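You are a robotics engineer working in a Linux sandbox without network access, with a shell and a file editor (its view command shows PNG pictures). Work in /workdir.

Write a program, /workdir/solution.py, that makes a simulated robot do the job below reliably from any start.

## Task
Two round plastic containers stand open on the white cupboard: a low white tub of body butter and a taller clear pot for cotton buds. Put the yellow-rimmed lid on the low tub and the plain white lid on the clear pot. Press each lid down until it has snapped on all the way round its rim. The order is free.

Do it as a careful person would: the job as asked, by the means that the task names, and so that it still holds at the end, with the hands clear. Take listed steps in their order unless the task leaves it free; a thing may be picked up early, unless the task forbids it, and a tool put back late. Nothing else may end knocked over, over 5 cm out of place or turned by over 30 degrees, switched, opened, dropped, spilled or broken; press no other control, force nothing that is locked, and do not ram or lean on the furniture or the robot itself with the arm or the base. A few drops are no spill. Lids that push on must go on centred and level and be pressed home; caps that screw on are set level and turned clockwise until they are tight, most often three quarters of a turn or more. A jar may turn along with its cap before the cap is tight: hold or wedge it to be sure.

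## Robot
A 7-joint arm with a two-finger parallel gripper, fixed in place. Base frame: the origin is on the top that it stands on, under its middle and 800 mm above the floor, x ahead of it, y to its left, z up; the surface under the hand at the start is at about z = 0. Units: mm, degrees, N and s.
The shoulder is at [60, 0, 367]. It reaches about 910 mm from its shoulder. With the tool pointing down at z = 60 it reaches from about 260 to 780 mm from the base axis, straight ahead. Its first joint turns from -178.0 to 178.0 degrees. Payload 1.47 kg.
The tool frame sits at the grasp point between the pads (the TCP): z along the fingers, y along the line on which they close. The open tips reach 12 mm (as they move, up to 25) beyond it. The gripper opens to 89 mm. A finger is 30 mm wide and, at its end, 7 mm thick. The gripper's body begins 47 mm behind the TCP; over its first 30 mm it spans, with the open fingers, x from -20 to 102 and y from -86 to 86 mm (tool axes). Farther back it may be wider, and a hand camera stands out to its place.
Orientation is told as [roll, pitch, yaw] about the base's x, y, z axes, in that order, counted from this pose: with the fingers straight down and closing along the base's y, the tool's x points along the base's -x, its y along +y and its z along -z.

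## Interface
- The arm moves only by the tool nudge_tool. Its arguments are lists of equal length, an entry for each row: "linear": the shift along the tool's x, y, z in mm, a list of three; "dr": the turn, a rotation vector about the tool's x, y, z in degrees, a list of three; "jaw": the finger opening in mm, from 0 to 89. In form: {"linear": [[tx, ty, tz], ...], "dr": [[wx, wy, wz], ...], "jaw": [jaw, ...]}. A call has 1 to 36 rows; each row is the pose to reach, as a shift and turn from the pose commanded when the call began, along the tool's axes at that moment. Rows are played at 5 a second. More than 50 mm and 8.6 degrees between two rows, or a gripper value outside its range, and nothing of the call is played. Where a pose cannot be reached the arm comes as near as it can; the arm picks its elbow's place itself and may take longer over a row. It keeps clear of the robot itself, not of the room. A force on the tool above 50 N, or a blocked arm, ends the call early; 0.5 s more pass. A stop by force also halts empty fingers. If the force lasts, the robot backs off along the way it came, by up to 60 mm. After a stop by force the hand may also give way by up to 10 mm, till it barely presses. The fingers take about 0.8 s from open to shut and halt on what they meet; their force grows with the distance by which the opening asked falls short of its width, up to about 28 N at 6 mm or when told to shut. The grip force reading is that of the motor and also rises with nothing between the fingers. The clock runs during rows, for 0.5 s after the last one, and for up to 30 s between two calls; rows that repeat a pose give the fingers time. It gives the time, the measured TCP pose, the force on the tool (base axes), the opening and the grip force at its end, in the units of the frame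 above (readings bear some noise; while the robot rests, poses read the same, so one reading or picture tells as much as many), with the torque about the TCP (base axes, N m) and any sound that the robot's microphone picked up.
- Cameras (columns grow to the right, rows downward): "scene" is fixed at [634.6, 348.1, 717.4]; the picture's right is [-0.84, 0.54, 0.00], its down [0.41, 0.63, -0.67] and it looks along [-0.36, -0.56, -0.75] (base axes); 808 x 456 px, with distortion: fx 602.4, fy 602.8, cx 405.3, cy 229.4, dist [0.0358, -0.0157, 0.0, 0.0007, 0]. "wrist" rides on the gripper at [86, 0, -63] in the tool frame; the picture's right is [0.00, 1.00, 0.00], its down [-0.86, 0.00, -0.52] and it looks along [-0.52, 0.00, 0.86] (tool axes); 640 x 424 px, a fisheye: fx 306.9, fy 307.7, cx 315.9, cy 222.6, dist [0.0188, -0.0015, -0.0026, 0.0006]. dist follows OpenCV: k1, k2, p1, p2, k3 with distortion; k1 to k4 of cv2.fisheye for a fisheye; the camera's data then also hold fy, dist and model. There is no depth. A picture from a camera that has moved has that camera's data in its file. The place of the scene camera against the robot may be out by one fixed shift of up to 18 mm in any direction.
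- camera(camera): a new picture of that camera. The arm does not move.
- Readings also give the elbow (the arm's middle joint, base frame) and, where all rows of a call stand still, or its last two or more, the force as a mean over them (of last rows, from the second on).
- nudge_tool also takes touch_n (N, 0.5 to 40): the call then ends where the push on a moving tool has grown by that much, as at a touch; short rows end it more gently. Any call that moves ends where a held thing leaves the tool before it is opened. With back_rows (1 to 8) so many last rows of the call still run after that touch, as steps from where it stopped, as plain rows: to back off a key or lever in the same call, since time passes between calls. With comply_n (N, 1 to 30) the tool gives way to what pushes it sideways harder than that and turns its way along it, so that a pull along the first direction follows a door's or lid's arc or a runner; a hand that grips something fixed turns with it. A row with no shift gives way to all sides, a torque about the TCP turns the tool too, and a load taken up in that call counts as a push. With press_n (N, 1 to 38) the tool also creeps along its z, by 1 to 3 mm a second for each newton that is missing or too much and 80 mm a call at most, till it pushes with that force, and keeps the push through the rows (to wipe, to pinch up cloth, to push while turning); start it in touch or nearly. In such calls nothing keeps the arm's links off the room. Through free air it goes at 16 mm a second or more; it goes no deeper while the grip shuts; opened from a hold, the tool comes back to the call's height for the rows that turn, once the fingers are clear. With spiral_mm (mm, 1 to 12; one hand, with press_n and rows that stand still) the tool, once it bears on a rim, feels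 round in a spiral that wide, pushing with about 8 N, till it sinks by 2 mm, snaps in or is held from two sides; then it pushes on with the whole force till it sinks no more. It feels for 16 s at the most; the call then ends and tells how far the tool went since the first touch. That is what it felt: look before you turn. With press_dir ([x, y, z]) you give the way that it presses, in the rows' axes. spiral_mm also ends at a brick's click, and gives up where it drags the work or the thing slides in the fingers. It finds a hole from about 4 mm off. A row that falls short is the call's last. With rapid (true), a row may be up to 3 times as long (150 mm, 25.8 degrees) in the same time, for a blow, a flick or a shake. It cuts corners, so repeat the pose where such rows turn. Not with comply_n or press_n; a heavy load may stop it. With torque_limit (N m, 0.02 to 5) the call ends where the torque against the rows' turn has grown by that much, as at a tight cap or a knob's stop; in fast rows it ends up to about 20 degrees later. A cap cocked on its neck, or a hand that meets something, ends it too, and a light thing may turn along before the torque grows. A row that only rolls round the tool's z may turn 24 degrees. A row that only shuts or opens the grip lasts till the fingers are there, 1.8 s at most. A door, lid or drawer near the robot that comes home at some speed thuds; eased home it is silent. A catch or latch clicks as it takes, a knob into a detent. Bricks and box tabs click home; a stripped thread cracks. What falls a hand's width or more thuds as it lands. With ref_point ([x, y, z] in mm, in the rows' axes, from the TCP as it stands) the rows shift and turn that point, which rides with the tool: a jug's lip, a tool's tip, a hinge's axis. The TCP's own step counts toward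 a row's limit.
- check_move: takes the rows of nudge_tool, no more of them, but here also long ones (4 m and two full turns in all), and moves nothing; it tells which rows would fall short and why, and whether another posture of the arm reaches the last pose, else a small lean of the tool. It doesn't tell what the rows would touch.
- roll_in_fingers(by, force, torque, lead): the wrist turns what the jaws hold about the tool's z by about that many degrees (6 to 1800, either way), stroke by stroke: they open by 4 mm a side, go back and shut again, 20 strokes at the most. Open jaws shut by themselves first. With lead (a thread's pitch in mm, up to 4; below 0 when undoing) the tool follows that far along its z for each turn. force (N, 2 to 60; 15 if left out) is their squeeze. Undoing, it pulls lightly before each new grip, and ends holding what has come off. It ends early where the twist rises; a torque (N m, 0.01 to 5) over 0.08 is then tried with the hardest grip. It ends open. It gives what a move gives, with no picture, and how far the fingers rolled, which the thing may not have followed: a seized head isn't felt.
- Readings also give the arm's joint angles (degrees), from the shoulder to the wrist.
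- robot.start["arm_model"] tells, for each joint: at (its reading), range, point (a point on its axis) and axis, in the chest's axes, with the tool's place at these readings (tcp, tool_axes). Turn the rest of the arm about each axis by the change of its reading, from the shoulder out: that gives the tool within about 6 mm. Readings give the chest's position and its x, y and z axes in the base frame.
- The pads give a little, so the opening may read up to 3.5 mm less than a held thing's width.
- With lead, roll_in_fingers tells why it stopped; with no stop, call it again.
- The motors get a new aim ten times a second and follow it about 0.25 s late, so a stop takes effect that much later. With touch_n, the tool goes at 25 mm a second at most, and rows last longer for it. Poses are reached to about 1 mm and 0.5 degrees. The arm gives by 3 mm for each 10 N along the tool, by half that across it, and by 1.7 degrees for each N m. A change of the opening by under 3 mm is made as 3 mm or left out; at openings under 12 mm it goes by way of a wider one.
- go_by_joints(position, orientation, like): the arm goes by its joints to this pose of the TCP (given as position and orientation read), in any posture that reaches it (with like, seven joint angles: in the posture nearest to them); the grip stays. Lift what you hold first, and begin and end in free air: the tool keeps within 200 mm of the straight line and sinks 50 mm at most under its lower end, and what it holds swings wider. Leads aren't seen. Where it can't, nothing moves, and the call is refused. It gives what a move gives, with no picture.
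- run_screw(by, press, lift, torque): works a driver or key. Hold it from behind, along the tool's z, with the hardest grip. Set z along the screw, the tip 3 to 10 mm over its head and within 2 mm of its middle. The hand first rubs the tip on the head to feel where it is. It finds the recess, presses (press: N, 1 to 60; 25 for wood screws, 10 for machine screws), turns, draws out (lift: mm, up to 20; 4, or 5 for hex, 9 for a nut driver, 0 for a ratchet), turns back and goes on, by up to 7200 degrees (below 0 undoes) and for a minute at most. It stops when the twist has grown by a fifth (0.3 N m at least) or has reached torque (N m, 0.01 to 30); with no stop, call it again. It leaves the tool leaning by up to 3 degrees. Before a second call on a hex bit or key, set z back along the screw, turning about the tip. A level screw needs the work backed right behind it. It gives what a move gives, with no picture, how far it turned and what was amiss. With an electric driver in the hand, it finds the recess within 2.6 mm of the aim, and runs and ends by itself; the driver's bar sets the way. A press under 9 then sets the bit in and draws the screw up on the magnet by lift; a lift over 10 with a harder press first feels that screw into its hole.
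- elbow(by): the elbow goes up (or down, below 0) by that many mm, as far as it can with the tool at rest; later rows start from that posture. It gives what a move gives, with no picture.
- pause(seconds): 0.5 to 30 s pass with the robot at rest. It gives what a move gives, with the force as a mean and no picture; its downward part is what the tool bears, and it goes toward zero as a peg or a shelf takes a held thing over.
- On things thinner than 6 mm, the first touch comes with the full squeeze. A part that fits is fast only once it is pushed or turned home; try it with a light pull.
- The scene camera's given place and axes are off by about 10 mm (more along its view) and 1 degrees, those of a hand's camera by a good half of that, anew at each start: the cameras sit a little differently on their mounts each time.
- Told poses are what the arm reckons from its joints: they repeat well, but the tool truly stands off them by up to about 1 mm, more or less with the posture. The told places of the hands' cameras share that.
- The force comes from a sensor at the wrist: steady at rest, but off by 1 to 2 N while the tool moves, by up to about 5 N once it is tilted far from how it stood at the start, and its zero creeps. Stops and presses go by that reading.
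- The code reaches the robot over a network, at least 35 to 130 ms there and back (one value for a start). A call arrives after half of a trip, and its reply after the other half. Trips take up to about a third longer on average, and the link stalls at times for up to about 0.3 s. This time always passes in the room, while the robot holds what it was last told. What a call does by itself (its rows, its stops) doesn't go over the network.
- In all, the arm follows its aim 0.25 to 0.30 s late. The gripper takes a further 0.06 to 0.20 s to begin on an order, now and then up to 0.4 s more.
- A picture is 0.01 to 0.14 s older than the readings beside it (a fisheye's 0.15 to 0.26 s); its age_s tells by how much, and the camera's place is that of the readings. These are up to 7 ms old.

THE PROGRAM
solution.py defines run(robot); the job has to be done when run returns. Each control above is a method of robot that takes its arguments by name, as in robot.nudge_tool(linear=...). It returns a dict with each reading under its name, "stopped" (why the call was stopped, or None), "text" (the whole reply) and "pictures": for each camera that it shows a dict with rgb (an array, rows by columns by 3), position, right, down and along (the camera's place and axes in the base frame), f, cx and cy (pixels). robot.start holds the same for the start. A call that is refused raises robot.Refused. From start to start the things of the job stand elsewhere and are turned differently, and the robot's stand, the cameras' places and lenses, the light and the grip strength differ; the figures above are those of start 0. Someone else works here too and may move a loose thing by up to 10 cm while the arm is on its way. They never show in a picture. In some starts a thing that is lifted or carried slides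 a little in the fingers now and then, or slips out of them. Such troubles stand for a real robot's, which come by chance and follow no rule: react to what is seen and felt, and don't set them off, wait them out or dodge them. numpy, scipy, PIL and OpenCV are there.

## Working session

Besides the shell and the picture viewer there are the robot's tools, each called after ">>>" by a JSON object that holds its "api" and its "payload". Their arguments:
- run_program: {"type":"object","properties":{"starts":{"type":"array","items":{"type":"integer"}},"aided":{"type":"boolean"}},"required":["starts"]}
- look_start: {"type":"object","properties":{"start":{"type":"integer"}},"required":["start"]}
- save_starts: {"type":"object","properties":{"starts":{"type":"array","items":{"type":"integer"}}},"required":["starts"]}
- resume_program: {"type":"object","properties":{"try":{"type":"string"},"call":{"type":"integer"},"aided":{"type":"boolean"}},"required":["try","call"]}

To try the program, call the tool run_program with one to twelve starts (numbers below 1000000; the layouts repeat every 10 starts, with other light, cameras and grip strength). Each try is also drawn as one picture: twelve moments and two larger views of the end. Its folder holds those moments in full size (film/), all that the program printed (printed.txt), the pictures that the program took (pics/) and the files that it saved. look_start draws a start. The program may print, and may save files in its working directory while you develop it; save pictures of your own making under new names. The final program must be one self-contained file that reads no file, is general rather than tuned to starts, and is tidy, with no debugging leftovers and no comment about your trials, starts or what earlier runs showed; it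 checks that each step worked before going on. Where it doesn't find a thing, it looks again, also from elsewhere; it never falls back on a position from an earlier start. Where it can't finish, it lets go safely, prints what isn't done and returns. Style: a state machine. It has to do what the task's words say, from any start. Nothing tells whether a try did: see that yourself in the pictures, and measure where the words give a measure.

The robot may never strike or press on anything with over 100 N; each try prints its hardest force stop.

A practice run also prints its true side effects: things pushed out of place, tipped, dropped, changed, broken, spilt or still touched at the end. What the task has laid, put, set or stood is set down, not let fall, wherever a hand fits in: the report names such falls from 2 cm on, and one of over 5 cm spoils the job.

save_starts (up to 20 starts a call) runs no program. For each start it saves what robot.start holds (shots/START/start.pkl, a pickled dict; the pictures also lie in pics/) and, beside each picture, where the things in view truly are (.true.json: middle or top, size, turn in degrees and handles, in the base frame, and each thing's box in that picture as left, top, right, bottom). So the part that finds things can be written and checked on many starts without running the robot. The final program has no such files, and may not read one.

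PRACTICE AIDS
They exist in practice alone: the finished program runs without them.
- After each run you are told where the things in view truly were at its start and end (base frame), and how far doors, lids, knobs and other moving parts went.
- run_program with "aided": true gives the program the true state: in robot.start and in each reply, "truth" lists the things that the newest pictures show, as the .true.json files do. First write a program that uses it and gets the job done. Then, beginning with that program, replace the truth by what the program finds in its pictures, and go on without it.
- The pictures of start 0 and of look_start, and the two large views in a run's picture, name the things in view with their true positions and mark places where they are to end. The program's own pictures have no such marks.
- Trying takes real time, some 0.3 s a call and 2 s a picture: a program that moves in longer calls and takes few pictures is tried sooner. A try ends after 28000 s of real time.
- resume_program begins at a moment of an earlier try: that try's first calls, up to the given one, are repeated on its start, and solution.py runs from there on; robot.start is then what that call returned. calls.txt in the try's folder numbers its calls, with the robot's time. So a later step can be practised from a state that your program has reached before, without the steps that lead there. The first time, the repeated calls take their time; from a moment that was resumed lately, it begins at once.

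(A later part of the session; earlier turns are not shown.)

```bash
cd /workdir; wc -l dev/main.py; sed -n 1,480p dev/main.py
```

```text
939 dev/main.py
"""Puts the yellow-rimmed lid on the low tub and the white lid on the clear pot, and snaps both on.

The hand camera finds the four things by laying their round outlines on the edges in its pictures.
Each lid is gripped across its rim, hooked over one side of its container's rim and swung level,
which centres it. It is then let go and pressed with the shut fingers, in the middle and round the
rim, until it is heard to snap. Units are mm, degrees and N; places are in the base frame.
"""
import copy
import itertools
import math
from dataclasses import dataclass, field

import cv2
import numpy as np
from scipy.optimize import least_squares
from scipy.signal import fftconvolve
from scipy.spatial.transform import Rotation

UP = np.array([0.0, 0.0, 1.0])
FLAT = np.array([1.0, 1.0, 0.0])
TOOL_DOWN = np.diag([-1.0, 1.0, -1.0])
SHOULDER = np.array([60.0, 0.0, 367.0])

OPEN, HOLD, SHUT = 89.0, 60.0, 0.0      # finger openings
FINGER_HALF_WIDTH = 15.0
TRAVEL_Z = 145.0                        # carries a lid over the pot
SURVEY_Z = 290.0
WORK_SPAN = 360.0                       # things are looked for this far from where the yellow lid first lay
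HOOK_TILT = 12.0
WALL_GAP = 15.0                         # between the cupboard and the wall
TURNING_ROOM = 130.0                    # the hand turns and travels at least this far from the wall
FOREARM_ROOM = 170.0                    # keeps the forearm's bulge well off the towel rail on the wall
GIVE_SLANT = 0.35                       # under load the arm gives outwards by this share of its give upwards
PRESS_N = (20.0, 33.0)                  # the second is used only while the lid has not snapped
GUARD_N = 5.0                           # an unforeseen touch of this force ends a descent

# Places to look from: along the wall, out from the wall, and the hand's turn.
SURVEY_VIEWS = ((-90, 340, 25), (100, 340, -35), (100, 230, 25), (-90, 230, -35))
FURTHER_VIEWS = ((0, 280, 0), (190, 260, -20), (170, 380, 10))

# How often a step may be begun for one lid.
PATIENCE = {'survey': 10, 'pick': 8, 'aim': 14, 'inspect': 6, 'press': 3, 'recover': 6}


class Hindered(Exception):
    """A step did not go as planned."""


# ---------------------------------------------------------------- geometry

def heading(degrees):
    """The level unit vector at this angle from the base's x."""
    a = np.radians(degrees)
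    return np.stack([np.cos(a), np.sin(a), np.zeros_like(a)], -1)


def wrap(degrees):
    return (degrees + 180.0) % 360.0 - 180.0


def azimuth(point):
    """The angle at which the shoulder sees a point."""
    return math.degrees(math.atan2(*(point - SHOULDER)[1::-1]))


def turned(rotvec):
    return Rotation.from_rotvec(rotvec, degrees=True).as_matrix()


def turn_between(axes, other):
    return Rotation.from_matrix(axes.T @ other).as_rotvec(degrees=True)


def tool_axes(facing, lean=0.0):
    """The tool pointing down, with its camera on the side `facing` and its wrist leant to that side."""
    return turned((facing - 180.0) * UP) @ TOOL_DOWN @ turned([0.0, -lean, 0.0])


def glide(start, end, step):
    """Evenly spaced poses (position, axes) that lead from one pose to another."""
    shift, turn = end[0] - start[0], turn_between(start[1], end[1])
    count = max(1, math.ceil(np.linalg.norm(shift) / step), math.ceil(np.linalg.norm(turn) / 7.0))
    return [(start[0] + shift * s, start[1] @ turned(turn * s)) for s in np.linspace(0, 1, count + 1)[1:]]


def tip_reach(opening):
    """How far the fingertips stand beyond the TCP."""
    return np.interp(opening, [30, 60, 74, 82, 89], [24.8, 21.3, 17.6, 15.3, 12.2])


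def finger_corners(opening, side):
    y, z = opening / 2, tip_reach(opening)
    profile = ((y, z), (y + 8, z), (y + 16, z - 25), (y + 30, z - 55), (y, z - 45))
    return np.array([(x, side * b, c) for x in (-FINGER_HALF_WIDTH, FINGER_HALF_WIDTH) for b, c in profile])


def hand_skin():
    """Points on the open fingers and on the underside of the gripper and camera, in the tool's axes."""
    lines = [((15, 52, 18), (15, 62, -13)), ((15, 62, -13), (20, 86, -47)), ((20, 86, -47), (38, 52, -47)),
             ((38, 52, -47), (38, 0, -47))]
    lines += [((-a[0], *a[1:]), (-b[0], *b[1:])) for a, b in lines]
    lines += [((38, 20, -47), (102, 20, -47)), ((102, 20, -47), (102, 0, -47)), ((-60, 17, -75), (-60, 0, -75))]
    half = np.concatenate([np.linspace(a, b, 5) for a, b in lines])
    return np.concatenate([half, half * [1, -1, 1]])


HAND_SKIN = hand_skin()


@dataclass
class Wall:
    """The wall, told by the back edge of the cupboard that stands just before it."""
    angle: float  # of the normal that points into the room
    edge: np.ndarray

    def distance(self, points):
        return (points - self.edge) @ heading(self.angle)

    def room(self, position, axes):
        """The gap between the wall and the hand."""
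        return self.distance(position + HAND_SKIN @ axes.T).min() + WALL_GAP

    def staging_point(self, position):
        """The nearest point from which the hand is free to turn and travel."""
        out, up = max(0.0, TURNING_ROOM - self.distance(position)), max(0.0, TRAVEL_Z - position[2])
        return position + out * heading(self.angle) + up * UP


class Linkage:
    """The arm's chain of joints."""
    FOREARM_BULGE = np.array([[36.0, -86.0, 8.0], [84.0, -68.0, 77.0]])  # along the forearm, the elbow's axis and across

    def __init__(self, start):
        model, chest = start['arm_model'], np.array(start['chest position'])
        self.rest, self.axes = np.array(model['at']), np.array(model['axis'])
        self.pivots = chest + model['point']
        self.tool = chest + model['tcp'], np.transpose(model['tool_axes'])

    def shape(self, joints):
        """The tool's pose, and the middle line of the forearm's bulge, at these joint angles."""
        turn, shift, pivots, axes = np.eye(3), np.zeros(3), [], []
        for pivot, axis, swing in zip(self.pivots, self.axes, turned(self.axes * (joints - self.rest)[:, None])):
            pivots.append(turn @ pivot + shift)
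            axes.append(turn @ axis)
            turn, shift = turn @ swing, shift + turn @ (pivot - swing @ pivot)
        bulge = pivots[3] + self.FOREARM_BULGE @ [axes[4], axes[3], np.cross(axes[4], axes[3])]
        return turn @ self.tool[0] + shift, turn @ self.tool[1], bulge

    def solve(self, position, axes, twist):
        """The joint angles that reach a pose with the elbow up and the upper arm so twisted, or None."""
        def miss(others):
            reached = self.shape(np.insert(others, 2, twist))
            return np.concatenate([reached[0] - position, 3.0 * turn_between(reached[1], axes)])

        facing = math.degrees(math.atan2(axes[1, 0], axes[0, 0]))
        guess = [azimuth(position) - twist / 2, 10.0, 130.0, 0.0, 45.0, wrap(azimuth(position) - facing)]
        result = least_squares(miss, guess, method='lm', max_nfev=200)
        return np.insert(result.x, 2, twist) if result.cost < 1.0 else None

    def posture(self, wall, pose, *later):
        """The joint angles for a pose, twisted so that the forearm keeps off the wall there and in later poses."""
        choices = []
        for twist in np.arange(-45.0, 46.0, 15.0):
            # The arm undoes much of the twist by itself as it moves on.
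            joints = [self.solve(*pose, twist)] + [self.solve(*other, 0.5 * twist) for other in later]
            if all(angles is not None for angles in joints):
                room = min(FOREARM_ROOM, *(wall.distance(self.shape(angles)[2]).min() for angles in joints))
                choices.append((room - 0.3 * abs(twist), joints[0].tolist()))
        if not choices:
            raise Hindered('the place is out of reach')
        return max(choices)[1]


# ---------------------------------------------------------------- the things

ANY, LIGHTER, DARKER, PALER = (0, 0), (1, 0), (-1, 0), (0, -1)  # how light and warmth change outwards


@dataclass(eq=False)
class Thing:
    """A round thing. Its foot, shoulder and rings are circles: (radius, height, look of the edge)."""
    name: str
    radius: float
    height: float
    foot: tuple
    shoulder: tuple
    rings: tuple
    proof: float               # the share of its outline that must lie on edges for it to count as seen
    centre: np.ndarray = None  # of its underside
    axes: np.ndarray = field(default_factory=lambda: np.eye(3))

    @property
    def tall(self):
        return self.height > self.radius

    @property
    def tilt(self):
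        return math.degrees(math.acos(min(1.0, self.axes[2, 2])))

    def placed(self, points):
        return self.centre + points @ self.axes.T

    def outline(self, eye):
        """The edges seen from `eye`, in the thing's own axes: points, directions and looks."""
        eye = self.axes.T @ (eye - self.centre)
        angles = np.arange(0.0, 360.0, 5.0)
        near = heading(angles) @ eye > self.radius
        arcs = [(ring, angles) for ring in self.rings] + [(self.foot, angles[near]), (self.shoulder, angles[~near])]
        parts = [(heading(a) * r + z * UP, heading(a + 90), look) for (r, z, look), a in arcs]
        if math.hypot(*eye[:2]) > self.radius and self.tall:
            spread = math.degrees(math.acos(self.radius / math.hypot(*eye[:2])))
            shares = np.linspace(0.1, 0.95, int(self.height / 3))[:, None]
            for angle in math.degrees(math.atan2(eye[1], eye[0])) + np.array([-spread, spread]):
                low, high = (heading(angle) * r + z * UP for r, z, _ in (self.foot, self.shoulder))
                parts.append((low + shares * (high - low), np.tile(UP, (len(shares), 1)), self.shoulder[2]))
        parts = [(points, along, np.tile(look, (len(points), 1))) for points, along, look in parts]
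        return [np.concatenate(column) for column in zip(*parts)]

    def hull(self):
        ring = heading(np.arange(0.0, 360.0, 15.0)) * self.radius
        return self.placed(np.concatenate([ring, ring + self.height * UP]))

    def gap(self, points):
        """The least distance from the thing to any of these points."""
        offset = points - self.centre
        return np.maximum(np.hypot(*offset.T[:2]) - self.radius, offset[:, 2] - self.height).min()


@dataclass(eq=False)
class Pair:
    lid: Thing
    box: Thing
    bore: float        # the inner radius of the lid's skirt
    depth: float       # how far the skirt reaches down over the rim when the lid lies on loosely
    hook_depth: float
    seated: bool = False
    snapped: bool = False
    pressed_home: bool = False
    done: bool = False

    @property
    def seat_z(self):
        return self.box.height - self.depth


def make_pairs():
    yellow = Thing('the yellow-rimmed lid', 36.0, 10.0, (34.1, 0.6, PALER), (34.3, 7.8, PALER),
                   ((25.5, 7.5, LIGHTER), (22.4, 7.5, DARKER)), proof=0.65)
    white = Thing('the white lid', 37.0, 12.0, (36.8, 0.0, ANY), (36.5, 11.2, ANY), ((36.9, 10.9, ANY),), proof=0.55)
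    tub = Thing('the low tub', 32.0, 49.0, (31.5, 4.1, LIGHTER), (31.6, 49.0, ANY), ((30.4, 49.0, LIGHTER),), proof=0.43)
    pot = Thing('the clear pot', 35.5, 91.0, (35.4, 1.4, LIGHTER), (35.4, 91.0, LIGHTER), (), proof=0.43)
    return [Pair(yellow, tub, bore=33.0, depth=4.2, hook_depth=3.0),
            Pair(white, pot, bore=36.3, depth=8.0, hook_depth=5.5)]


# ---------------------------------------------------------------- seeing

class Shot:
    """A picture with its camera. Colours are logarithms, so light and shade only add to them."""

    def __init__(self, picture, mount_error=None):
        self.lens = picture
        self.told_origin = np.array(picture['position'], float)
        self.told_axes = np.column_stack([picture['right'], picture['down'], picture['along']])
        self.mount_error = np.zeros(6) if mount_error is None else mount_error  # shift and turn
        rgb = cv2.GaussianBlur(picture['rgb'].astype(np.float32), (0, 0), 0.8)
        red, green, blue = cv2.split(np.log(rgb + 8.0))
        self.light = (red + green + blue) / 3
        self.warmth = red - blue
        self.yellowness = green - blue
        self.clear = cv2.erode((rgb.max(2) > 14).astype(np.float32), np.ones((5, 5), np.uint8))

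    @property
    def origin(self):
        return self.told_origin + self.told_axes @ self.mount_error[:3]

    def project(self, points):
        x, y, z = np.moveaxis((points - self.origin) @ self.told_axes @ turned(self.mount_error[3:]), -1, 0)
        k = list(self.lens.get('dist', [])) + [0.0] * 5
        if self.lens.get('model') == 'fisheye':
            r = np.maximum(np.hypot(x, y), 1e-9)
            a = np.arctan2(r, z)
            gain = a * (1 + k[0] * a**2 + k[1] * a**4 + k[2] * a**6 + k[3] * a**8) / r
            u, v = x * gain, y * gain
        else:
            x, y = x / np.maximum(z, 1.0), y / np.maximum(z, 1.0)
            r2 = np.minimum(x * x + y * y, 1.5)
            gain = 1 + k[0] * r2 + k[1] * r2**2 + k[4] * r2**3
            u = x * gain + 2 * k[2] * x * y + k[3] * (r2 + 2 * x * x)
            v = y * gain + 2 * k[3] * x * y + k[2] * (r2 + 2 * y * y)
        f = self.lens['f']
        return np.stack([self.lens['cx'] + f * u, self.lens['cy'] + self.lens.get('fy', f) * v], -1)

    def without(self, points, margin=3):
        """The same shot with the part that these points span left out."""
        shot = copy.copy(self)
        hull = cv2.convexHull(np.round(self.project(points)).astype(np.int32))
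        shot.clear = cv2.polylines(cv2.fillConvexPoly(self.clear.copy(), hull, 0.0), [hull], True, 0.0, 2 * margin)
        return shot


def sample(image, pixels):
    """The image's values at a two-dimensional array of pixels; 0 outside it."""
    return cv2.remap(image, np.clip(pixels, -9, 9999).astype(np.float32), None, cv2.INTER_LINEAR)


def plane(centre, half, step, z):
    """A square grid of points at height z."""
    run = np.arange(-half, half + step / 2, step)
    x, y = np.meshgrid(centre[0] + run, centre[1] + run, indexing='ij')
    return np.stack([x, y, np.full_like(x, z)], -1)


def spot_yellow_ring(shots):
    """Roughly where the yellow lid lies within the arm's reach, or None."""
    step = 4.0
    grid = plane((0, 0), 800, step, 10.0)
    radius = np.linalg.norm(plane((0, 0), 56, step, 0.0), axis=2)
    bands = [((radius >= inner) & (radius <= outer)).astype(np.float32) for inner, outer in ((24, 35), (0, 18), (42, 54))]
    scores = []
    for shot in shots:
        pixels = shot.project(grid)
        seen = sample(shot.clear, pixels)
        totals, shares = ([cv2.filter2D(image, -1, band / band.sum(), borderType=cv2.BORDER_CONSTANT) for band in bands]
                          for image in (sample(shot.yellowness, pixels) * seen, seen))
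        ring, inside, around = np.array(totals) / np.maximum(shares, 0.05)
        scores.append((ring - np.maximum(inside, around)) * (shares[0] > 0.6))
    score = np.max(scores, axis=0)
    return grid.reshape(-1, 3)[score.argmax()] * FLAT if score.max() > 0.2 else None


def find_wall(shots, near):
    """The wall behind the cupboard, or None: the long edge where white gives way to brown."""
    away = np.arange(-60.0, 560.0, 4.0)
    along = np.arange(-400.0, 401.0, 20.0)
    gaps = (2, 4, 8, 14)

    def edge_at(angle):
        points = near - away[:, None, None] * heading(angle) + along[:, None] * heading(angle + 90)
        length = np.zeros(len(away))
        for shot in shots:
            pixels = shot.project(points)
            warmth, seen = sample(shot.warmth, pixels), sample(shot.clear, pixels) > 0.99
            for gap in gaps:
                both = np.roll(seen, -gap, 0) & np.roll(seen, gap, 0)
                rise = np.roll(warmth, -gap, 0) - np.roll(warmth, gap, 0)
                length += (np.clip((rise - 0.28) / 0.12, 0, 1) * both).sum(1) * 20.0 / len(gaps)
        length[:max(gaps)] = length[-max(gaps):] = 0
        return length.max() / len(shots), angle, away[length.argmax()]

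    rough = max(map(edge_at, np.arange(0.0, 360.0, 3.0)))[1]
    length, angle, distance = max(map(edge_at, rough + np.arange(-3.0, 3.1, 0.5)))
    return Wall(angle, near - distance * heading(angle)) if length > 90 else None


def edges_near(shot, thing, reach):
    """For the outline's points in view: the pixel, normal, weight and offset of the nearest edge."""
    points, along, look = thing.outline(shot.origin)
    pixels, ahead, outside = (shot.project(thing.placed(p)) for p in (points, points + 0.1 * along, points * [1.01, 1.01, 1]))
    sideways = (ahead - pixels) / np.linalg.norm(ahead - pixels, axis=1, keepdims=True)
    normal = sideways @ [[0, 1], [-1, 0]]
    normal *= np.sign((normal * (outside - pixels)).sum(1, keepdims=True))
    run = np.arange(-reach - 1.0, reach + 1.1, 0.5)
    lines = pixels[:, None] + run[:, None] * normal[:, None]
    profile = np.stack([sum(sample(image, lines + k * sideways[:, None]) for k in (-1.5, 0, 1.5)) / 3
                        for image in (shot.light, shot.warmth)], -1)
    change = profile[:, 2:] - profile[:, :-2]
    slope = np.where(look.any(1)[:, None], np.maximum((change * look[:, None]).sum(2), 0), np.linalg.norm(change, axis=2))
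    left, middle, right = slope[:, :-2], slope[:, 1:-1], slope[:, 2:]
    peaks = middle * (middle >= left) * (middle > right)
    best = np.argmax(np.sqrt(peaks) * np.exp(-0.5 * (run[2:-2] / reach) ** 2), axis=1)
    a, b, c, strength = (v[np.arange(len(best)), best] for v in (left, middle, right, peaks))
    offset = run[2:-2][best] + 0.25 * (a - c) / np.minimum(a - 2 * b + c, -1e-9) * (strength > 0)
    weight = strength**2 / (strength**2 + 0.02**2)
    seen = sample(shot.clear, lines[:, [0, len(run) // 2, -1]]).min(1) > 0.99
    return [v[seen] for v in (points, pixels + offset[:, None] * normal, normal, weight, offset)]


def support(shots, thing):
    """The share of the thing's outline in view that lies on an edge."""
    hits = []
    for shot in shots:
        slack = max(1.0, 170.0 / np.linalg.norm(shot.origin - thing.centre))
        *_, weight, offset = edges_near(shot, thing, 2.5 * slack)
        hits.extend(weight * (np.abs(offset) < 1.2 * slack))
    return sum(hits) / max(len(hits), 30 * len(shots))


def fit(shots, things, apply, spread, reaches):
    """Finds and applies the changes, each of about its `spread` at most, that lay outlines on edges."""
    change = np.zeros(len(spread))
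    for reach in reaches:
        apply(change)
        matches = [(shot, thing, edges_near(shot, thing, reach)) for shot in shots for thing in things]

        def misfit(trial):
            apply(trial)
            parts = [((shot.project(thing.placed(points)) - pixels) * normal).sum(1) * weight
                     for shot, thing, (points, pixels, normal, weight, _) in matches]
            return np.concatenate(parts + [0.3 * trial / spread])

        change = least_squares(misfit, change, loss='cauchy', f_scale=reach / 4, max_nfev=8).x
    apply(change)
    return change


def locate(shots, thing, reaches=(5, 3, 2, 1.5)):
    """Refines the place of a thing at its known height, and gives its support."""
    centre = thing.centre

    def apply(change):
        thing.centre = centre + [*change, 0.0]

    fit(shots, [thing], apply, np.full(2, 10.0), reaches)
    return support(shots, thing)


def locate_freely(shots, thing):
    """Lets a located thing also rise and tilt, if that fits clearly better, and gives its support."""
    centre, axes, level = thing.centre, thing.axes, support(shots, thing)

    def apply(change):
        thing.centre, thing.axes = centre + change[:3], turned([*change[3:], 0.0]) @ axes

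    fit(shots, [thing], apply, np.full(5, 6.0), (8, 5, 3, 2, 1.5))
    if support(shots, thing) < level + 0.05:
        apply(np.zeros(5))
    return support(shots, thing)


def calibrate(shots, things, reaches=(3, 2, 1.5)):
    """Refines the hand camera's seat on its mount together with the places of the things."""
    mount_error = shots[0].mount_error
    centres, mount = [thing.centre for thing in things], mount_error.copy()

    def apply(change):
        mount_error[:] = mount + change[:6]
        for thing, centre, shift in zip(things, centres, change[6:].reshape(-1, 2)):
            thing.centre = centre + [*shift, 0.0]

    fit(shots, things, apply, np.array([4.0] * 3 + [0.6] * 3 + [10.0] * 2 * len(things)), reaches)


def ring_score(shots, grid, radius):
    """For each point of a level grid: how well the edges round it form a circle of this radius."""
    step = grid[1, 0, 0] - grid[0, 0, 0]
    run = np.arange(-round(radius / step) - 4, round(radius / step) + 5) * step
    offset = run[:, None] + 1j * run
    ring = np.exp(-0.5 * ((np.abs(offset) - radius) / step) ** 2)
    ring /= ring.sum()
    edges, views = 0.0, 0.0
    for shot in shots:
        pixels = shot.project(grid)
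        seen = cv2.erode((sample(shot.clear, pixels) > 0.99).astype(np.float32), np.ones((3, 3), np.uint8))
        slopes = [dx + 1j * dy for dx, dy in (np.gradient(sample(image, pixels)) for image in (shot.light, shot.warmth))]
        edges = edges + seen * sum(s**2 for s in slopes) / (sum(np.abs(s)**2 for s in slopes) + 0.025**2)
        views = views + seen
    total = fftconvolve(edges, ring * np.exp(-2j * np.angle(offset)), 'same').real
    return total / np.maximum(fftconvolve(views, ring, 'same'), 0.5 * len(shots))


def search(shots, thing, around, span, heights, taken=()):
    """Looks for a thing at these heights, away from the places `taken`. Tells whether it is there."""
    grid = plane(around, span, 2.0, 0.0)
    circles = (thing.foot, thing.shoulder) if thing.tall else (thing.shoulder,)
    found = []
    for z in heights:
        score = sum(ring_score(shots, grid + (z + up) * UP, radius) for radius, up, _ in circles)
        for place in taken:
            score[np.linalg.norm(grid - place * FLAT, axis=2) < 55] = -1
        for _ in range(4):
            place = grid.reshape(-1, 3)[score.argmax()]
            score[np.linalg.norm(grid - place, axis=2) < 12] = -1
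            thing.centre, thing.axes = place + z * UP, np.eye(3)
            found.append((locate(shots, thing, (4, 2, 1.5)), thing.centre))
    best, thing.centre = max(found, key=lambda entry: entry[0])
    if best < thing.proof and (thing.tall or locate_freely(shots, thing) < thing.proof):
        thing.centre = None
    return thing.centre is not None
```

```bash
cd /workdir; sed -n 481,1000p dev/main.py
```

```text
# ---------------------------------------------------------------- moving

class Hand:
    """The arm and its gripper, driven in the base frame."""

    def __init__(self, robot):
        self.robot = robot
        self.jaw = OPEN
        self.mount_error = np.zeros(6)
        self.heard_snap = False
        self.note(robot.start)
        self.goal = self.pose  # the commanded pose, from which rows are counted

    def note(self, reply):
        self.position = np.array(reply['position'], float)
        self.axes = Rotation.from_euler('xyz', reply['orientation'], degrees=True).as_matrix() @ TOOL_DOWN
        self.width = reply['width']
        self.wrist_roll = reply['joint angles'][-1]
        self.stopped = reply.get('stopped')
        self.heard_snap |= 'snap' in str(reply.get('heard'))

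    @property
    def pose(self):
        return self.position, self.axes

    def arrive(self, reply, goal):
        """Takes in the reply to a move. Tells whether the move came to its end without a stop."""
        self.note(reply)
        self.goal = self.pose if self.stopped or np.linalg.norm(self.position - goal[0]) > 2.0 else goal
        return not self.stopped

    def play(self, poses, **options):
        """Goes through these poses. Tells whether it came to their end without a stop."""
        for first in range(0, len(poses), 36):
            rows, (position, axes) = poses[first:first + 36], self.goal
            reply = self.robot.nudge_tool(linear=[(axes.T @ (p - position)).tolist() for p, _ in rows],
                                          dr=[turn_between(axes, a).tolist() for _, a in rows],
                                          jaw=[self.jaw] * len(rows), **options)
            if not self.arrive(reply, rows[-1]):
                return False
        return True

    def shifted(self, shift):
        return self.goal[0] + shift, self.goal[1]

    def follow(self, poses, **options):
        """Goes through poses in free air and comes to rest."""
        if not self.play(poses + poses[-1:] * 2, **options):
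            raise Hindered(self.stopped)

    def descend(self, position, axes):
        self.follow(glide(self.goal, (position, axes), 5.0), touch_n=GUARD_N)
        if np.linalg.norm(self.position - position) > 4.0:
            raise Hindered('the place is out of reach')

    def feel_down(self, distance, step=0.5):
        """Sinks slowly. Tells whether it touched something on the way."""
        return not self.play(glide(self.goal, self.shifted(-distance * UP), step), touch_n=2.0)

    def rise(self, distance):
        self.follow(glide(self.goal, self.shifted(distance * UP), 15.0))

    def set_jaw(self, opening):
        self.jaw = opening
        self.play([self.goal])

    def push_down(self, force):
        """Presses down and lets off again, on a slant against the arm's outward give. Gives the height reached."""
        way = -UP - GIVE_SLANT * heading(azimuth(self.position))
        way /= np.linalg.norm(way)
        self.play([self.goal] * 8, press_n=force, press_dir=(self.axes.T @ way).tolist())
        height = self.position[2]
        self.follow(glide(self.goal, self.shifted(-(0.6 * force + 5.0) * way), 4.0))
        self.goal = self.pose
        return height

    def swing_to(self, position, axes, joints):
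        """Goes to a pose by the joints, so as to work on in the posture that they give."""
        orientation = Rotation.from_matrix(axes @ TOOL_DOWN).as_euler('xyz', degrees=True)
        reply = self.robot.go_by_joints(position=position.tolist(), orientation=orientation.tolist(), like=joints)
        if not self.arrive(reply, (position, axes)):
            raise Hindered(self.stopped)

    def look(self, margin=12):
        """A shot of the hand camera, with the fingers left out."""
        shot = Shot(self.robot.camera(camera='wrist')['pictures']['wrist'], self.mount_error)
        for side in (-1, 1):
            shot = shot.without(self.position + finger_corners(self.width + 3.0, side) @ self.axes.T, margin)
        return shot


# ---------------------------------------------------------------- the job

class Job:
    """A state machine: each state is a method that gives the name of the next state."""

    def __init__(self, robot):
        self.robot = robot
        self.hand = Hand(robot)
        self.linkage = Linkage(robot.start)
        self.pairs = make_pairs()
        self.waiting = list(self.pairs)
        self.pair = None
        self.begun = {}
        self.wall = None
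        self.middle = None   # of the work area
        self.ahead = None    # the facing from which the hand turns to either side
        self.facing = None
        self.views = []      # the shots of the last survey
        self.calibrated = False
        self.spots = []      # places known to be on the cupboard's top
        self.grip = None     # the held lid's shift, roll and pitch in the tool's axes
        self.misses = 0

    def run(self):
        state = 'orient'
        while state != 'report':
            self.begun[state] = self.begun.get(state, 0) + 1
            if self.begun[state] > PATIENCE.get(state, math.inf):
                state = 'give_up'
            try:
                state = getattr(self, state)()
            except (Hindered, self.robot.Refused) as trouble:
                print(f'Hindered in step {state}: {trouble}')
                state = 'report' if self.pair is None else 'recover'
        self.report()

    # ------------------------------------------------------------ states

    def orient(self):
        """Finds the yellow lid and the wall, which tell where the work area is."""
        hand = self.hand
        shots = [Shot(picture) for picture in self.robot.start['pictures'].values()]
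        for _ in range(4):
            self.middle = spot_yellow_ring(shots)
            self.wall = None if self.middle is None else find_wall(shots, self.middle)
            if self.wall:
                break
            hand.follow(glide(hand.goal, (hand.position, hand.axes @ turned(-math.copysign(90, hand.wrist_roll) * UP)), 30))
            shots = [hand.look(), Shot(self.robot.camera(camera='scene')['pictures']['scene'])]
        else:
            print('The yellow-rimmed lid on the cupboard was not found.')
            return 'report'
        self.ahead = azimuth(self.middle) + np.clip(wrap(self.wall.angle - azimuth(self.middle)), -120, 120)
        return 'next_lid'

    def next_lid(self):
        self.begun, self.misses = {}, 0
        self.pair = self.waiting.pop(0) if self.waiting else None
        return 'survey' if self.pair else 'report'

    def survey(self):
        """Finds all things afresh, from several places, and from further ones if one is missing."""
        self.views = []
        for views in (SURVEY_VIEWS, FURTHER_VIEWS):
            for view in views:
                self.travel(self.viewpoint(*view))
                self.views.append(self.look_past_lid())
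                if not self.spots:
                    self.wall = find_wall(self.views, self.middle) or self.wall
            if self.find_things():
                if self.grip is not None:
                    return 'aim'
                return 'inspect' if self.lid_is_on_top() and (self.pair.seated or self.pair.snapped) else 'pick'
        return 'survey' if self.begun['survey'] < 2 else 'give_up'

    def pick(self):
        """Grips the lid across its rim and lifts it."""
        hand, lid = self.hand, self.pair.lid
        facing = self.roomiest(lambda f: [self.gripping_pose(f)], self.things_but(lid))
        position, axes = self.gripping_pose(facing)
        self.travel((position * FLAT + (TRAVEL_Z + 25.0) * UP, axes), (position, axes))
        shots = [hand.look()]
        if locate(shots, lid) < lid.proof:
            return 'survey'
        hand.descend(*self.gripping_pose(facing, 22.0))
        shots.append(hand.look())
        if locate(shots[-1:], lid) < 0.7 * lid.proof:
            return 'survey'
        if not self.calibrated and not self.lid_is_on_top():
            calibrate(self.views + shots, self.things_but())
            locate(shots[-1:], lid)
        self.calibrated = True
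        hand.descend(*self.gripping_pose(facing))
        hand.set_jaw(HOLD)
        if abs(hand.width - 2 * lid.radius) > 5.0:
            raise Hindered('the lid is not between the fingers')
        self.grip = np.array([*(lid.centre - hand.position) @ hand.axes, 0.0, 0.0])
        self.pair.seated = self.pair.snapped = self.pair.pressed_home = hand.heard_snap = False
        self.misses = 0
        hand.rise(12.0)
        return 'aim'

    def aim(self):
        """Carries the lid over its container, and measures both from close by."""
        hand, lid, box = self.hand, self.pair.lid, self.pair.box
        self.facing = self.roomiest(lambda f: [self.hook_pose(f, out, -self.pair.depth, tilt)
                                               for out, tilt in ((self.run_up(), HOOK_TILT), (0.0, 0.0))],
                                    self.things_but(lid, box))
        position, axes = self.hook_pose(self.facing, 0.0, 0.0, 0.0)
        self.travel((position * FLAT + TRAVEL_Z * UP, axes), (position, axes))
        for close in (False, True):
            if close:
                hand.descend(*self.hook_pose(self.facing, 0.0, 28.0 + self.tips_below_lid(), 0.0))
            shot = hand.look(margin=1)
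            if not self.see_held_lid(shot) or abs(self.grip[0]) > 12.0 or abs(self.grip[4]) > 15.0:
                return 'put_down'
            if locate([shot.without(lid.hull())], box) < box.proof:
                return 'survey'
        return 'seat'

    def seat(self):
        """Hooks the tilted lid's low side over the rim, draws it snug, swings it level and lowers it."""
        hand, pair = self.hand, self.pair
        out, low = self.run_up(), -pair.hook_depth
        hand.descend(*self.hook_pose(self.facing, out, 8.0 + self.tips_below_lid(), HOOK_TILT))
        beside, snug = (self.hook_pose(self.facing, o, low, HOOK_TILT) for o in (out, -2.0))
        swing = [self.hook_pose(self.facing, -2.0 - 1.5 * s, low, HOOK_TILT * (1 - s)) for s in np.linspace(0, 1, 9)[1:]]
        swung = hand.play(glide(hand.goal, beside, 1.8) + glide(beside, snug, 1.5) + swing, touch_n=GUARD_N)
        landed = not swung or hand.feel_down(pair.depth - pair.hook_depth + 5.0)
        if hand.heard_snap or landed and self.see_held_lid(hand.look(margin=1)) and self.lid_lies_home():
            return 'release'
        hand.rise(30.0)
        self.misses += 1
        return 'aim' if self.misses < 5 else 'put_down'

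    def release(self):
        self.place_held_lid()
        self.let_go()
        self.pair.seated = True
        return 'inspect'

    def inspect(self):
        """Checks from above that the lid lies on its container, before and after pressing."""
        hand, pair, lid = self.hand, self.pair, self.pair.lid
        self.facing = self.roomiest(lambda f: [self.pressing_pose(lid.centre, f)], self.things_but(lid, pair.box))
        position, axes = self.pressing_pose(lid.centre, self.facing)
        self.travel((position + 65.0 * UP, axes), (position, axes))
        shots = [hand.look()]
        hand.descend(position + 35.0 * UP, axes)
        if not search(shots + [hand.look()], lid, lid.centre, 60.0, (pair.seat_z,)):
            return 'survey'
        pair.box.centre = lid.centre * FLAT
        pair.done = pair.pressed_home
        return 'withdraw' if pair.done else 'press' if pair.seated or pair.snapped else 'pick'

    def press(self):
        """Presses the lid's middle until it snaps, then its rim all the way round, and feels whether it is level."""
        hand, pair = self.hand, self.pair
        hand.set_jaw(SHUT)
        heights = []
        for offset in [np.zeros(3), *(18.0 * heading(self.facing + np.arange(45.0, 360.0, 90.0)))]:
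            position, axes = self.pressing_pose(pair.lid.centre + offset, self.facing)
            for force in PRESS_N:
                hand.descend(position + 4.0 * UP, axes)
                if not hand.feel_down(10.0):
                    raise Hindered('the lid is not under the fingers')
                height = hand.push_down(force) - position[2]
                pair.snapped |= hand.heard_snap
                if pair.snapped:
                    break
            heights.append(height)
        hand.rise(20.0)
        hand.set_jaw(OPEN)
        pair.seated = max(heights) < 0.0
        pair.pressed_home = pair.snapped and np.ptp(heights[1:]) < 1.5
        return 'inspect'

    def withdraw(self):
        self.hand.rise(TRAVEL_Z - self.hand.position[2])
        self.hand.heard_snap = False
        return 'next_lid'

    def put_down(self):
        """Sets the held lid on a free part of the top, to take it anew."""
        self.set_lid_aside()
        return 'survey'

    def recover(self):
        """Gets clear after a hindrance, and sees whether the lid is still held."""
        self.pair.seated = False
        self.pair.snapped |= self.hand.heard_snap
        self.hand.rise(25.0)
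        if not self.holding():
            self.let_go()
        return 'survey'

    def give_up(self):
        """Leaves this lid safely and turns to the next."""
        try:
            if self.holding():
                self.set_lid_aside()
            self.let_go()
            return self.withdraw()
        except (Hindered, self.robot.Refused) as trouble:
            print(f'The arm could not get clear: {trouble}')
            return 'report'

    def report(self):
        for pair in self.pairs:
            print(f"{'Done' if pair.done else 'Not done'}: {pair.lid.name} snapped on {pair.box.name}.")

    # ------------------------------------------------------------ finding things

    def viewpoint(self, along, out, turn):
        """The pose for one view of a survey. A held lid is kept low."""
        normal, sideways = heading(self.wall.angle), heading(self.wall.angle - 90)
        outwards = sideways if sideways @ self.middle > 0 else -sideways
        position = self.middle + (out - self.wall.distance(self.middle)) * normal + along * outwards
        return position + (SURVEY_Z if self.grip is None else TRAVEL_Z) * UP, tool_axes(self.ahead + turn)

    def look_past_lid(self):
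        shot = self.hand.look()
        if self.grip is None:
            return shot
        self.place_held_lid()
        return shot.without(self.pair.lid.hull(), margin=25)

    def find_things(self):
        """Finds the things in the survey's shots. Tells whether the lid and container in hand are known."""
        shots, yellow = self.views, self.pairs[0].lid
        if not self.spots:
            yellow.centre = spot_yellow_ring(shots)
            if yellow.centre is None:
                return False
            calibrate(shots, [yellow], (12, 8, 5, 3, 2))
        taken = []
        for pair in self.pairs:
            if pair is self.pair and self.grip is not None:
                continue
            if search(shots, pair.lid, self.middle, WORK_SPAN, (0.0, pair.seat_z, pair.box.height), taken):
                taken.append(pair.lid.centre)
                shots = [shot.without(pair.lid.hull()) for shot in shots]
        for pair in self.pairs:
            if self.lid_is_on_top(pair):
                pair.box.centre = pair.lid.centre * FLAT
            elif search(shots, pair.box, self.middle, WORK_SPAN, (0.0,), taken):
                taken.append(pair.box.centre)
        if taken and not self.spots:
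            calibrate(self.views, self.things_but())
            self.wall = find_wall(self.views, self.middle) or self.wall
            self.spots = [thing.centre for thing in self.things_but()]
        return self.pair.lid.centre is not None and self.pair.box.centre is not None

    def things_but(self, *left_out):
        things = [thing for pair in self.pairs for thing in (pair.lid, pair.box)]
        return [thing for thing in things if thing.centre is not None and thing not in left_out]

    def lid_is_on_top(self, pair=None):
        pair = pair or self.pair
        held = pair is self.pair and self.grip is not None
        return not held and pair.lid.centre is not None and pair.lid.centre[2] > pair.box.height / 2

    def lid_lies_home(self):
        """Whether the lid is level, with its skirt down over the container's rim."""
        lid = self.pair.lid
        return lid.tilt < 3.0 and -3.5 < lid.centre[2] - self.pair.seat_z < 0.55 * self.pair.depth

    # ------------------------------------------------------------ the held lid

    def holding(self):
        return self.grip is not None and self.hand.width > 2 * self.pair.lid.radius - 6.0

    def place_held_lid(self):
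        position, axes = self.hand.pose
        self.pair.lid.centre = position + axes @ self.grip[:3]
        self.pair.lid.axes = axes @ turned([*self.grip[3:], 0.0]) @ TOOL_DOWN

    def see_held_lid(self, shot):
        """Measures how the lid sits in the fingers, also after it has slid. Tells whether it is seen."""
        if not self.holding():
            raise Hindered('the lid has left the fingers')
        lid, known, found = self.pair.lid, self.grip, []
        for pitch, x, z in itertools.product((0, -12, 12), (0, -7, 7), (0, -7, 6, -14, -21)):
            guess = known + [x, 0, z, 0, pitch]

            def apply(change):
                self.grip = guess + change
                self.place_held_lid()

            fit([shot], [lid], apply, np.array([6.0, 1.5, 6.0, 0.5, 8.0]), (10, 6, 3, 2, 1.5))
            found.append((support([shot], lid), self.grip))
            if found[-1][0] > 0.8:
                break
        best, grip = max(found, key=lambda entry: entry[0])
        self.grip = grip if best > 0.65 else known
        self.place_held_lid()
        return best > 0.65

    def tips_below_lid(self):
        return max(0.0, tip_reach(self.hand.width) - self.grip[2] + FINGER_HALF_WIDTH * abs(math.radians(self.grip[4])))

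    def run_up(self):
        """How far outside the rim the hook comes down: fingertips that stand out must pass beside it."""
        tight = self.pair.lid.radius - self.pair.box.radius < 3.0
        return 27.0 if tight and self.tips_below_lid() > 1.0 else 3.0

    def holding_pose(self, centre, facing, tilt):
        """The tool's pose that has the held lid at this place, its side `facing` lowered by `tilt`."""
        axes = tool_axes(facing, tilt) @ turned([*self.grip[3:], 0.0]).T
        return centre - axes @ self.grip[:3], axes

    def hook_pose(self, facing, out, up, tilt):
        """The tool's pose that has the low side of the lid's skirt this far outside and over the rim."""
        pair = self.pair
        hook = pair.box.centre + (pair.bore + out) * heading(facing) + (pair.box.height + up) * UP
        return self.holding_pose(hook - pair.bore * tool_axes(facing, tilt)[:, 0], facing, tilt)

    def let_go(self):
        self.hand.set_jaw(OPEN)
        self.grip = None

    def set_lid_aside(self):
        others = self.things_but(self.pair.lid)
        spots = self.spots + [(a + b) / 2 for a, b in itertools.combinations(self.spots, 2)]
        spot = max(spots, key=lambda s: min([70.0, self.wall.distance(s) - 40.0] + [t.gap(s[None]) for t in others]))
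        position, axes = self.holding_pose(spot, self.roomiest(lambda f: [self.holding_pose(spot, f, 0.0)], others), 0.0)
        self.travel((position * FLAT + TRAVEL_Z * UP, axes), (position, axes))
        self.hand.play(glide(self.hand.goal, (position + (12.0 + self.tips_below_lid()) * UP, axes), 5.0), touch_n=GUARD_N)
        if not self.hand.stopped:
            self.hand.feel_down(40.0, step=1.2)
        self.let_go()

    # ------------------------------------------------------------ keeping clear

    def gripping_pose(self, facing, up=0.0):
        """The tool's pose in which the fingertips close just above the lid's underside, or higher by `up`."""
        return self.pair.lid.centre + (tip_reach(73.0) + 2.0 + up) * UP, tool_axes(facing)

    def pressing_pose(self, centre, facing):
        """The tool's pose in which the shut fingertips touch a lid's top here, or as near as the wall lets them."""
        position, axes = centre + (self.pair.lid.height + tip_reach(SHUT)) * UP, tool_axes(facing)
        return position + max(0.0, 7.0 - self.wall.room(position, axes)) * heading(self.wall.angle), axes

    def roomiest(self, poses_for, others):
        """The facing whose poses keep best clear of the wall, of other things and of the wrist's stops."""
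        def merit(facing):
            poses = poses_for(facing)
            gaps = [self.wall.room(*pose) for pose in poses]
            gaps += [thing.gap(position + HAND_SKIN @ axes.T) for position, axes in poses for thing in others]
            wound = abs(facing - self.ahead + wrap(self.ahead - azimuth(poses[0][0])))
            return min(25.0, *gaps) - 0.02 * abs(facing - self.ahead) - max(0.0, wound - 112.0)

        return max(self.ahead + np.arange(-85.0, 86.0, 5.0), key=merit)

    def travel(self, pose, *later):
        """Goes to a pose over all things and off the wall, in a posture that also suits the `later` poses."""
        hand = self.hand
        start, end = self.wall.staging_point(hand.position), (self.wall.staging_point(pose[0]), pose[1])
        if np.linalg.norm(start - hand.position) > 2.0:
            risen = hand.position * FLAT + start[2] * UP, hand.axes
            hand.follow(glide(hand.goal, risen, 20.0) + glide(risen, (start, hand.axes), 20.0))
        hand.swing_to(*end, self.linkage.posture(self.wall, end, pose, *later))
        hand.follow(glide(hand.goal, pose, 15.0))


def run(robot):
    Job(robot).run()
```

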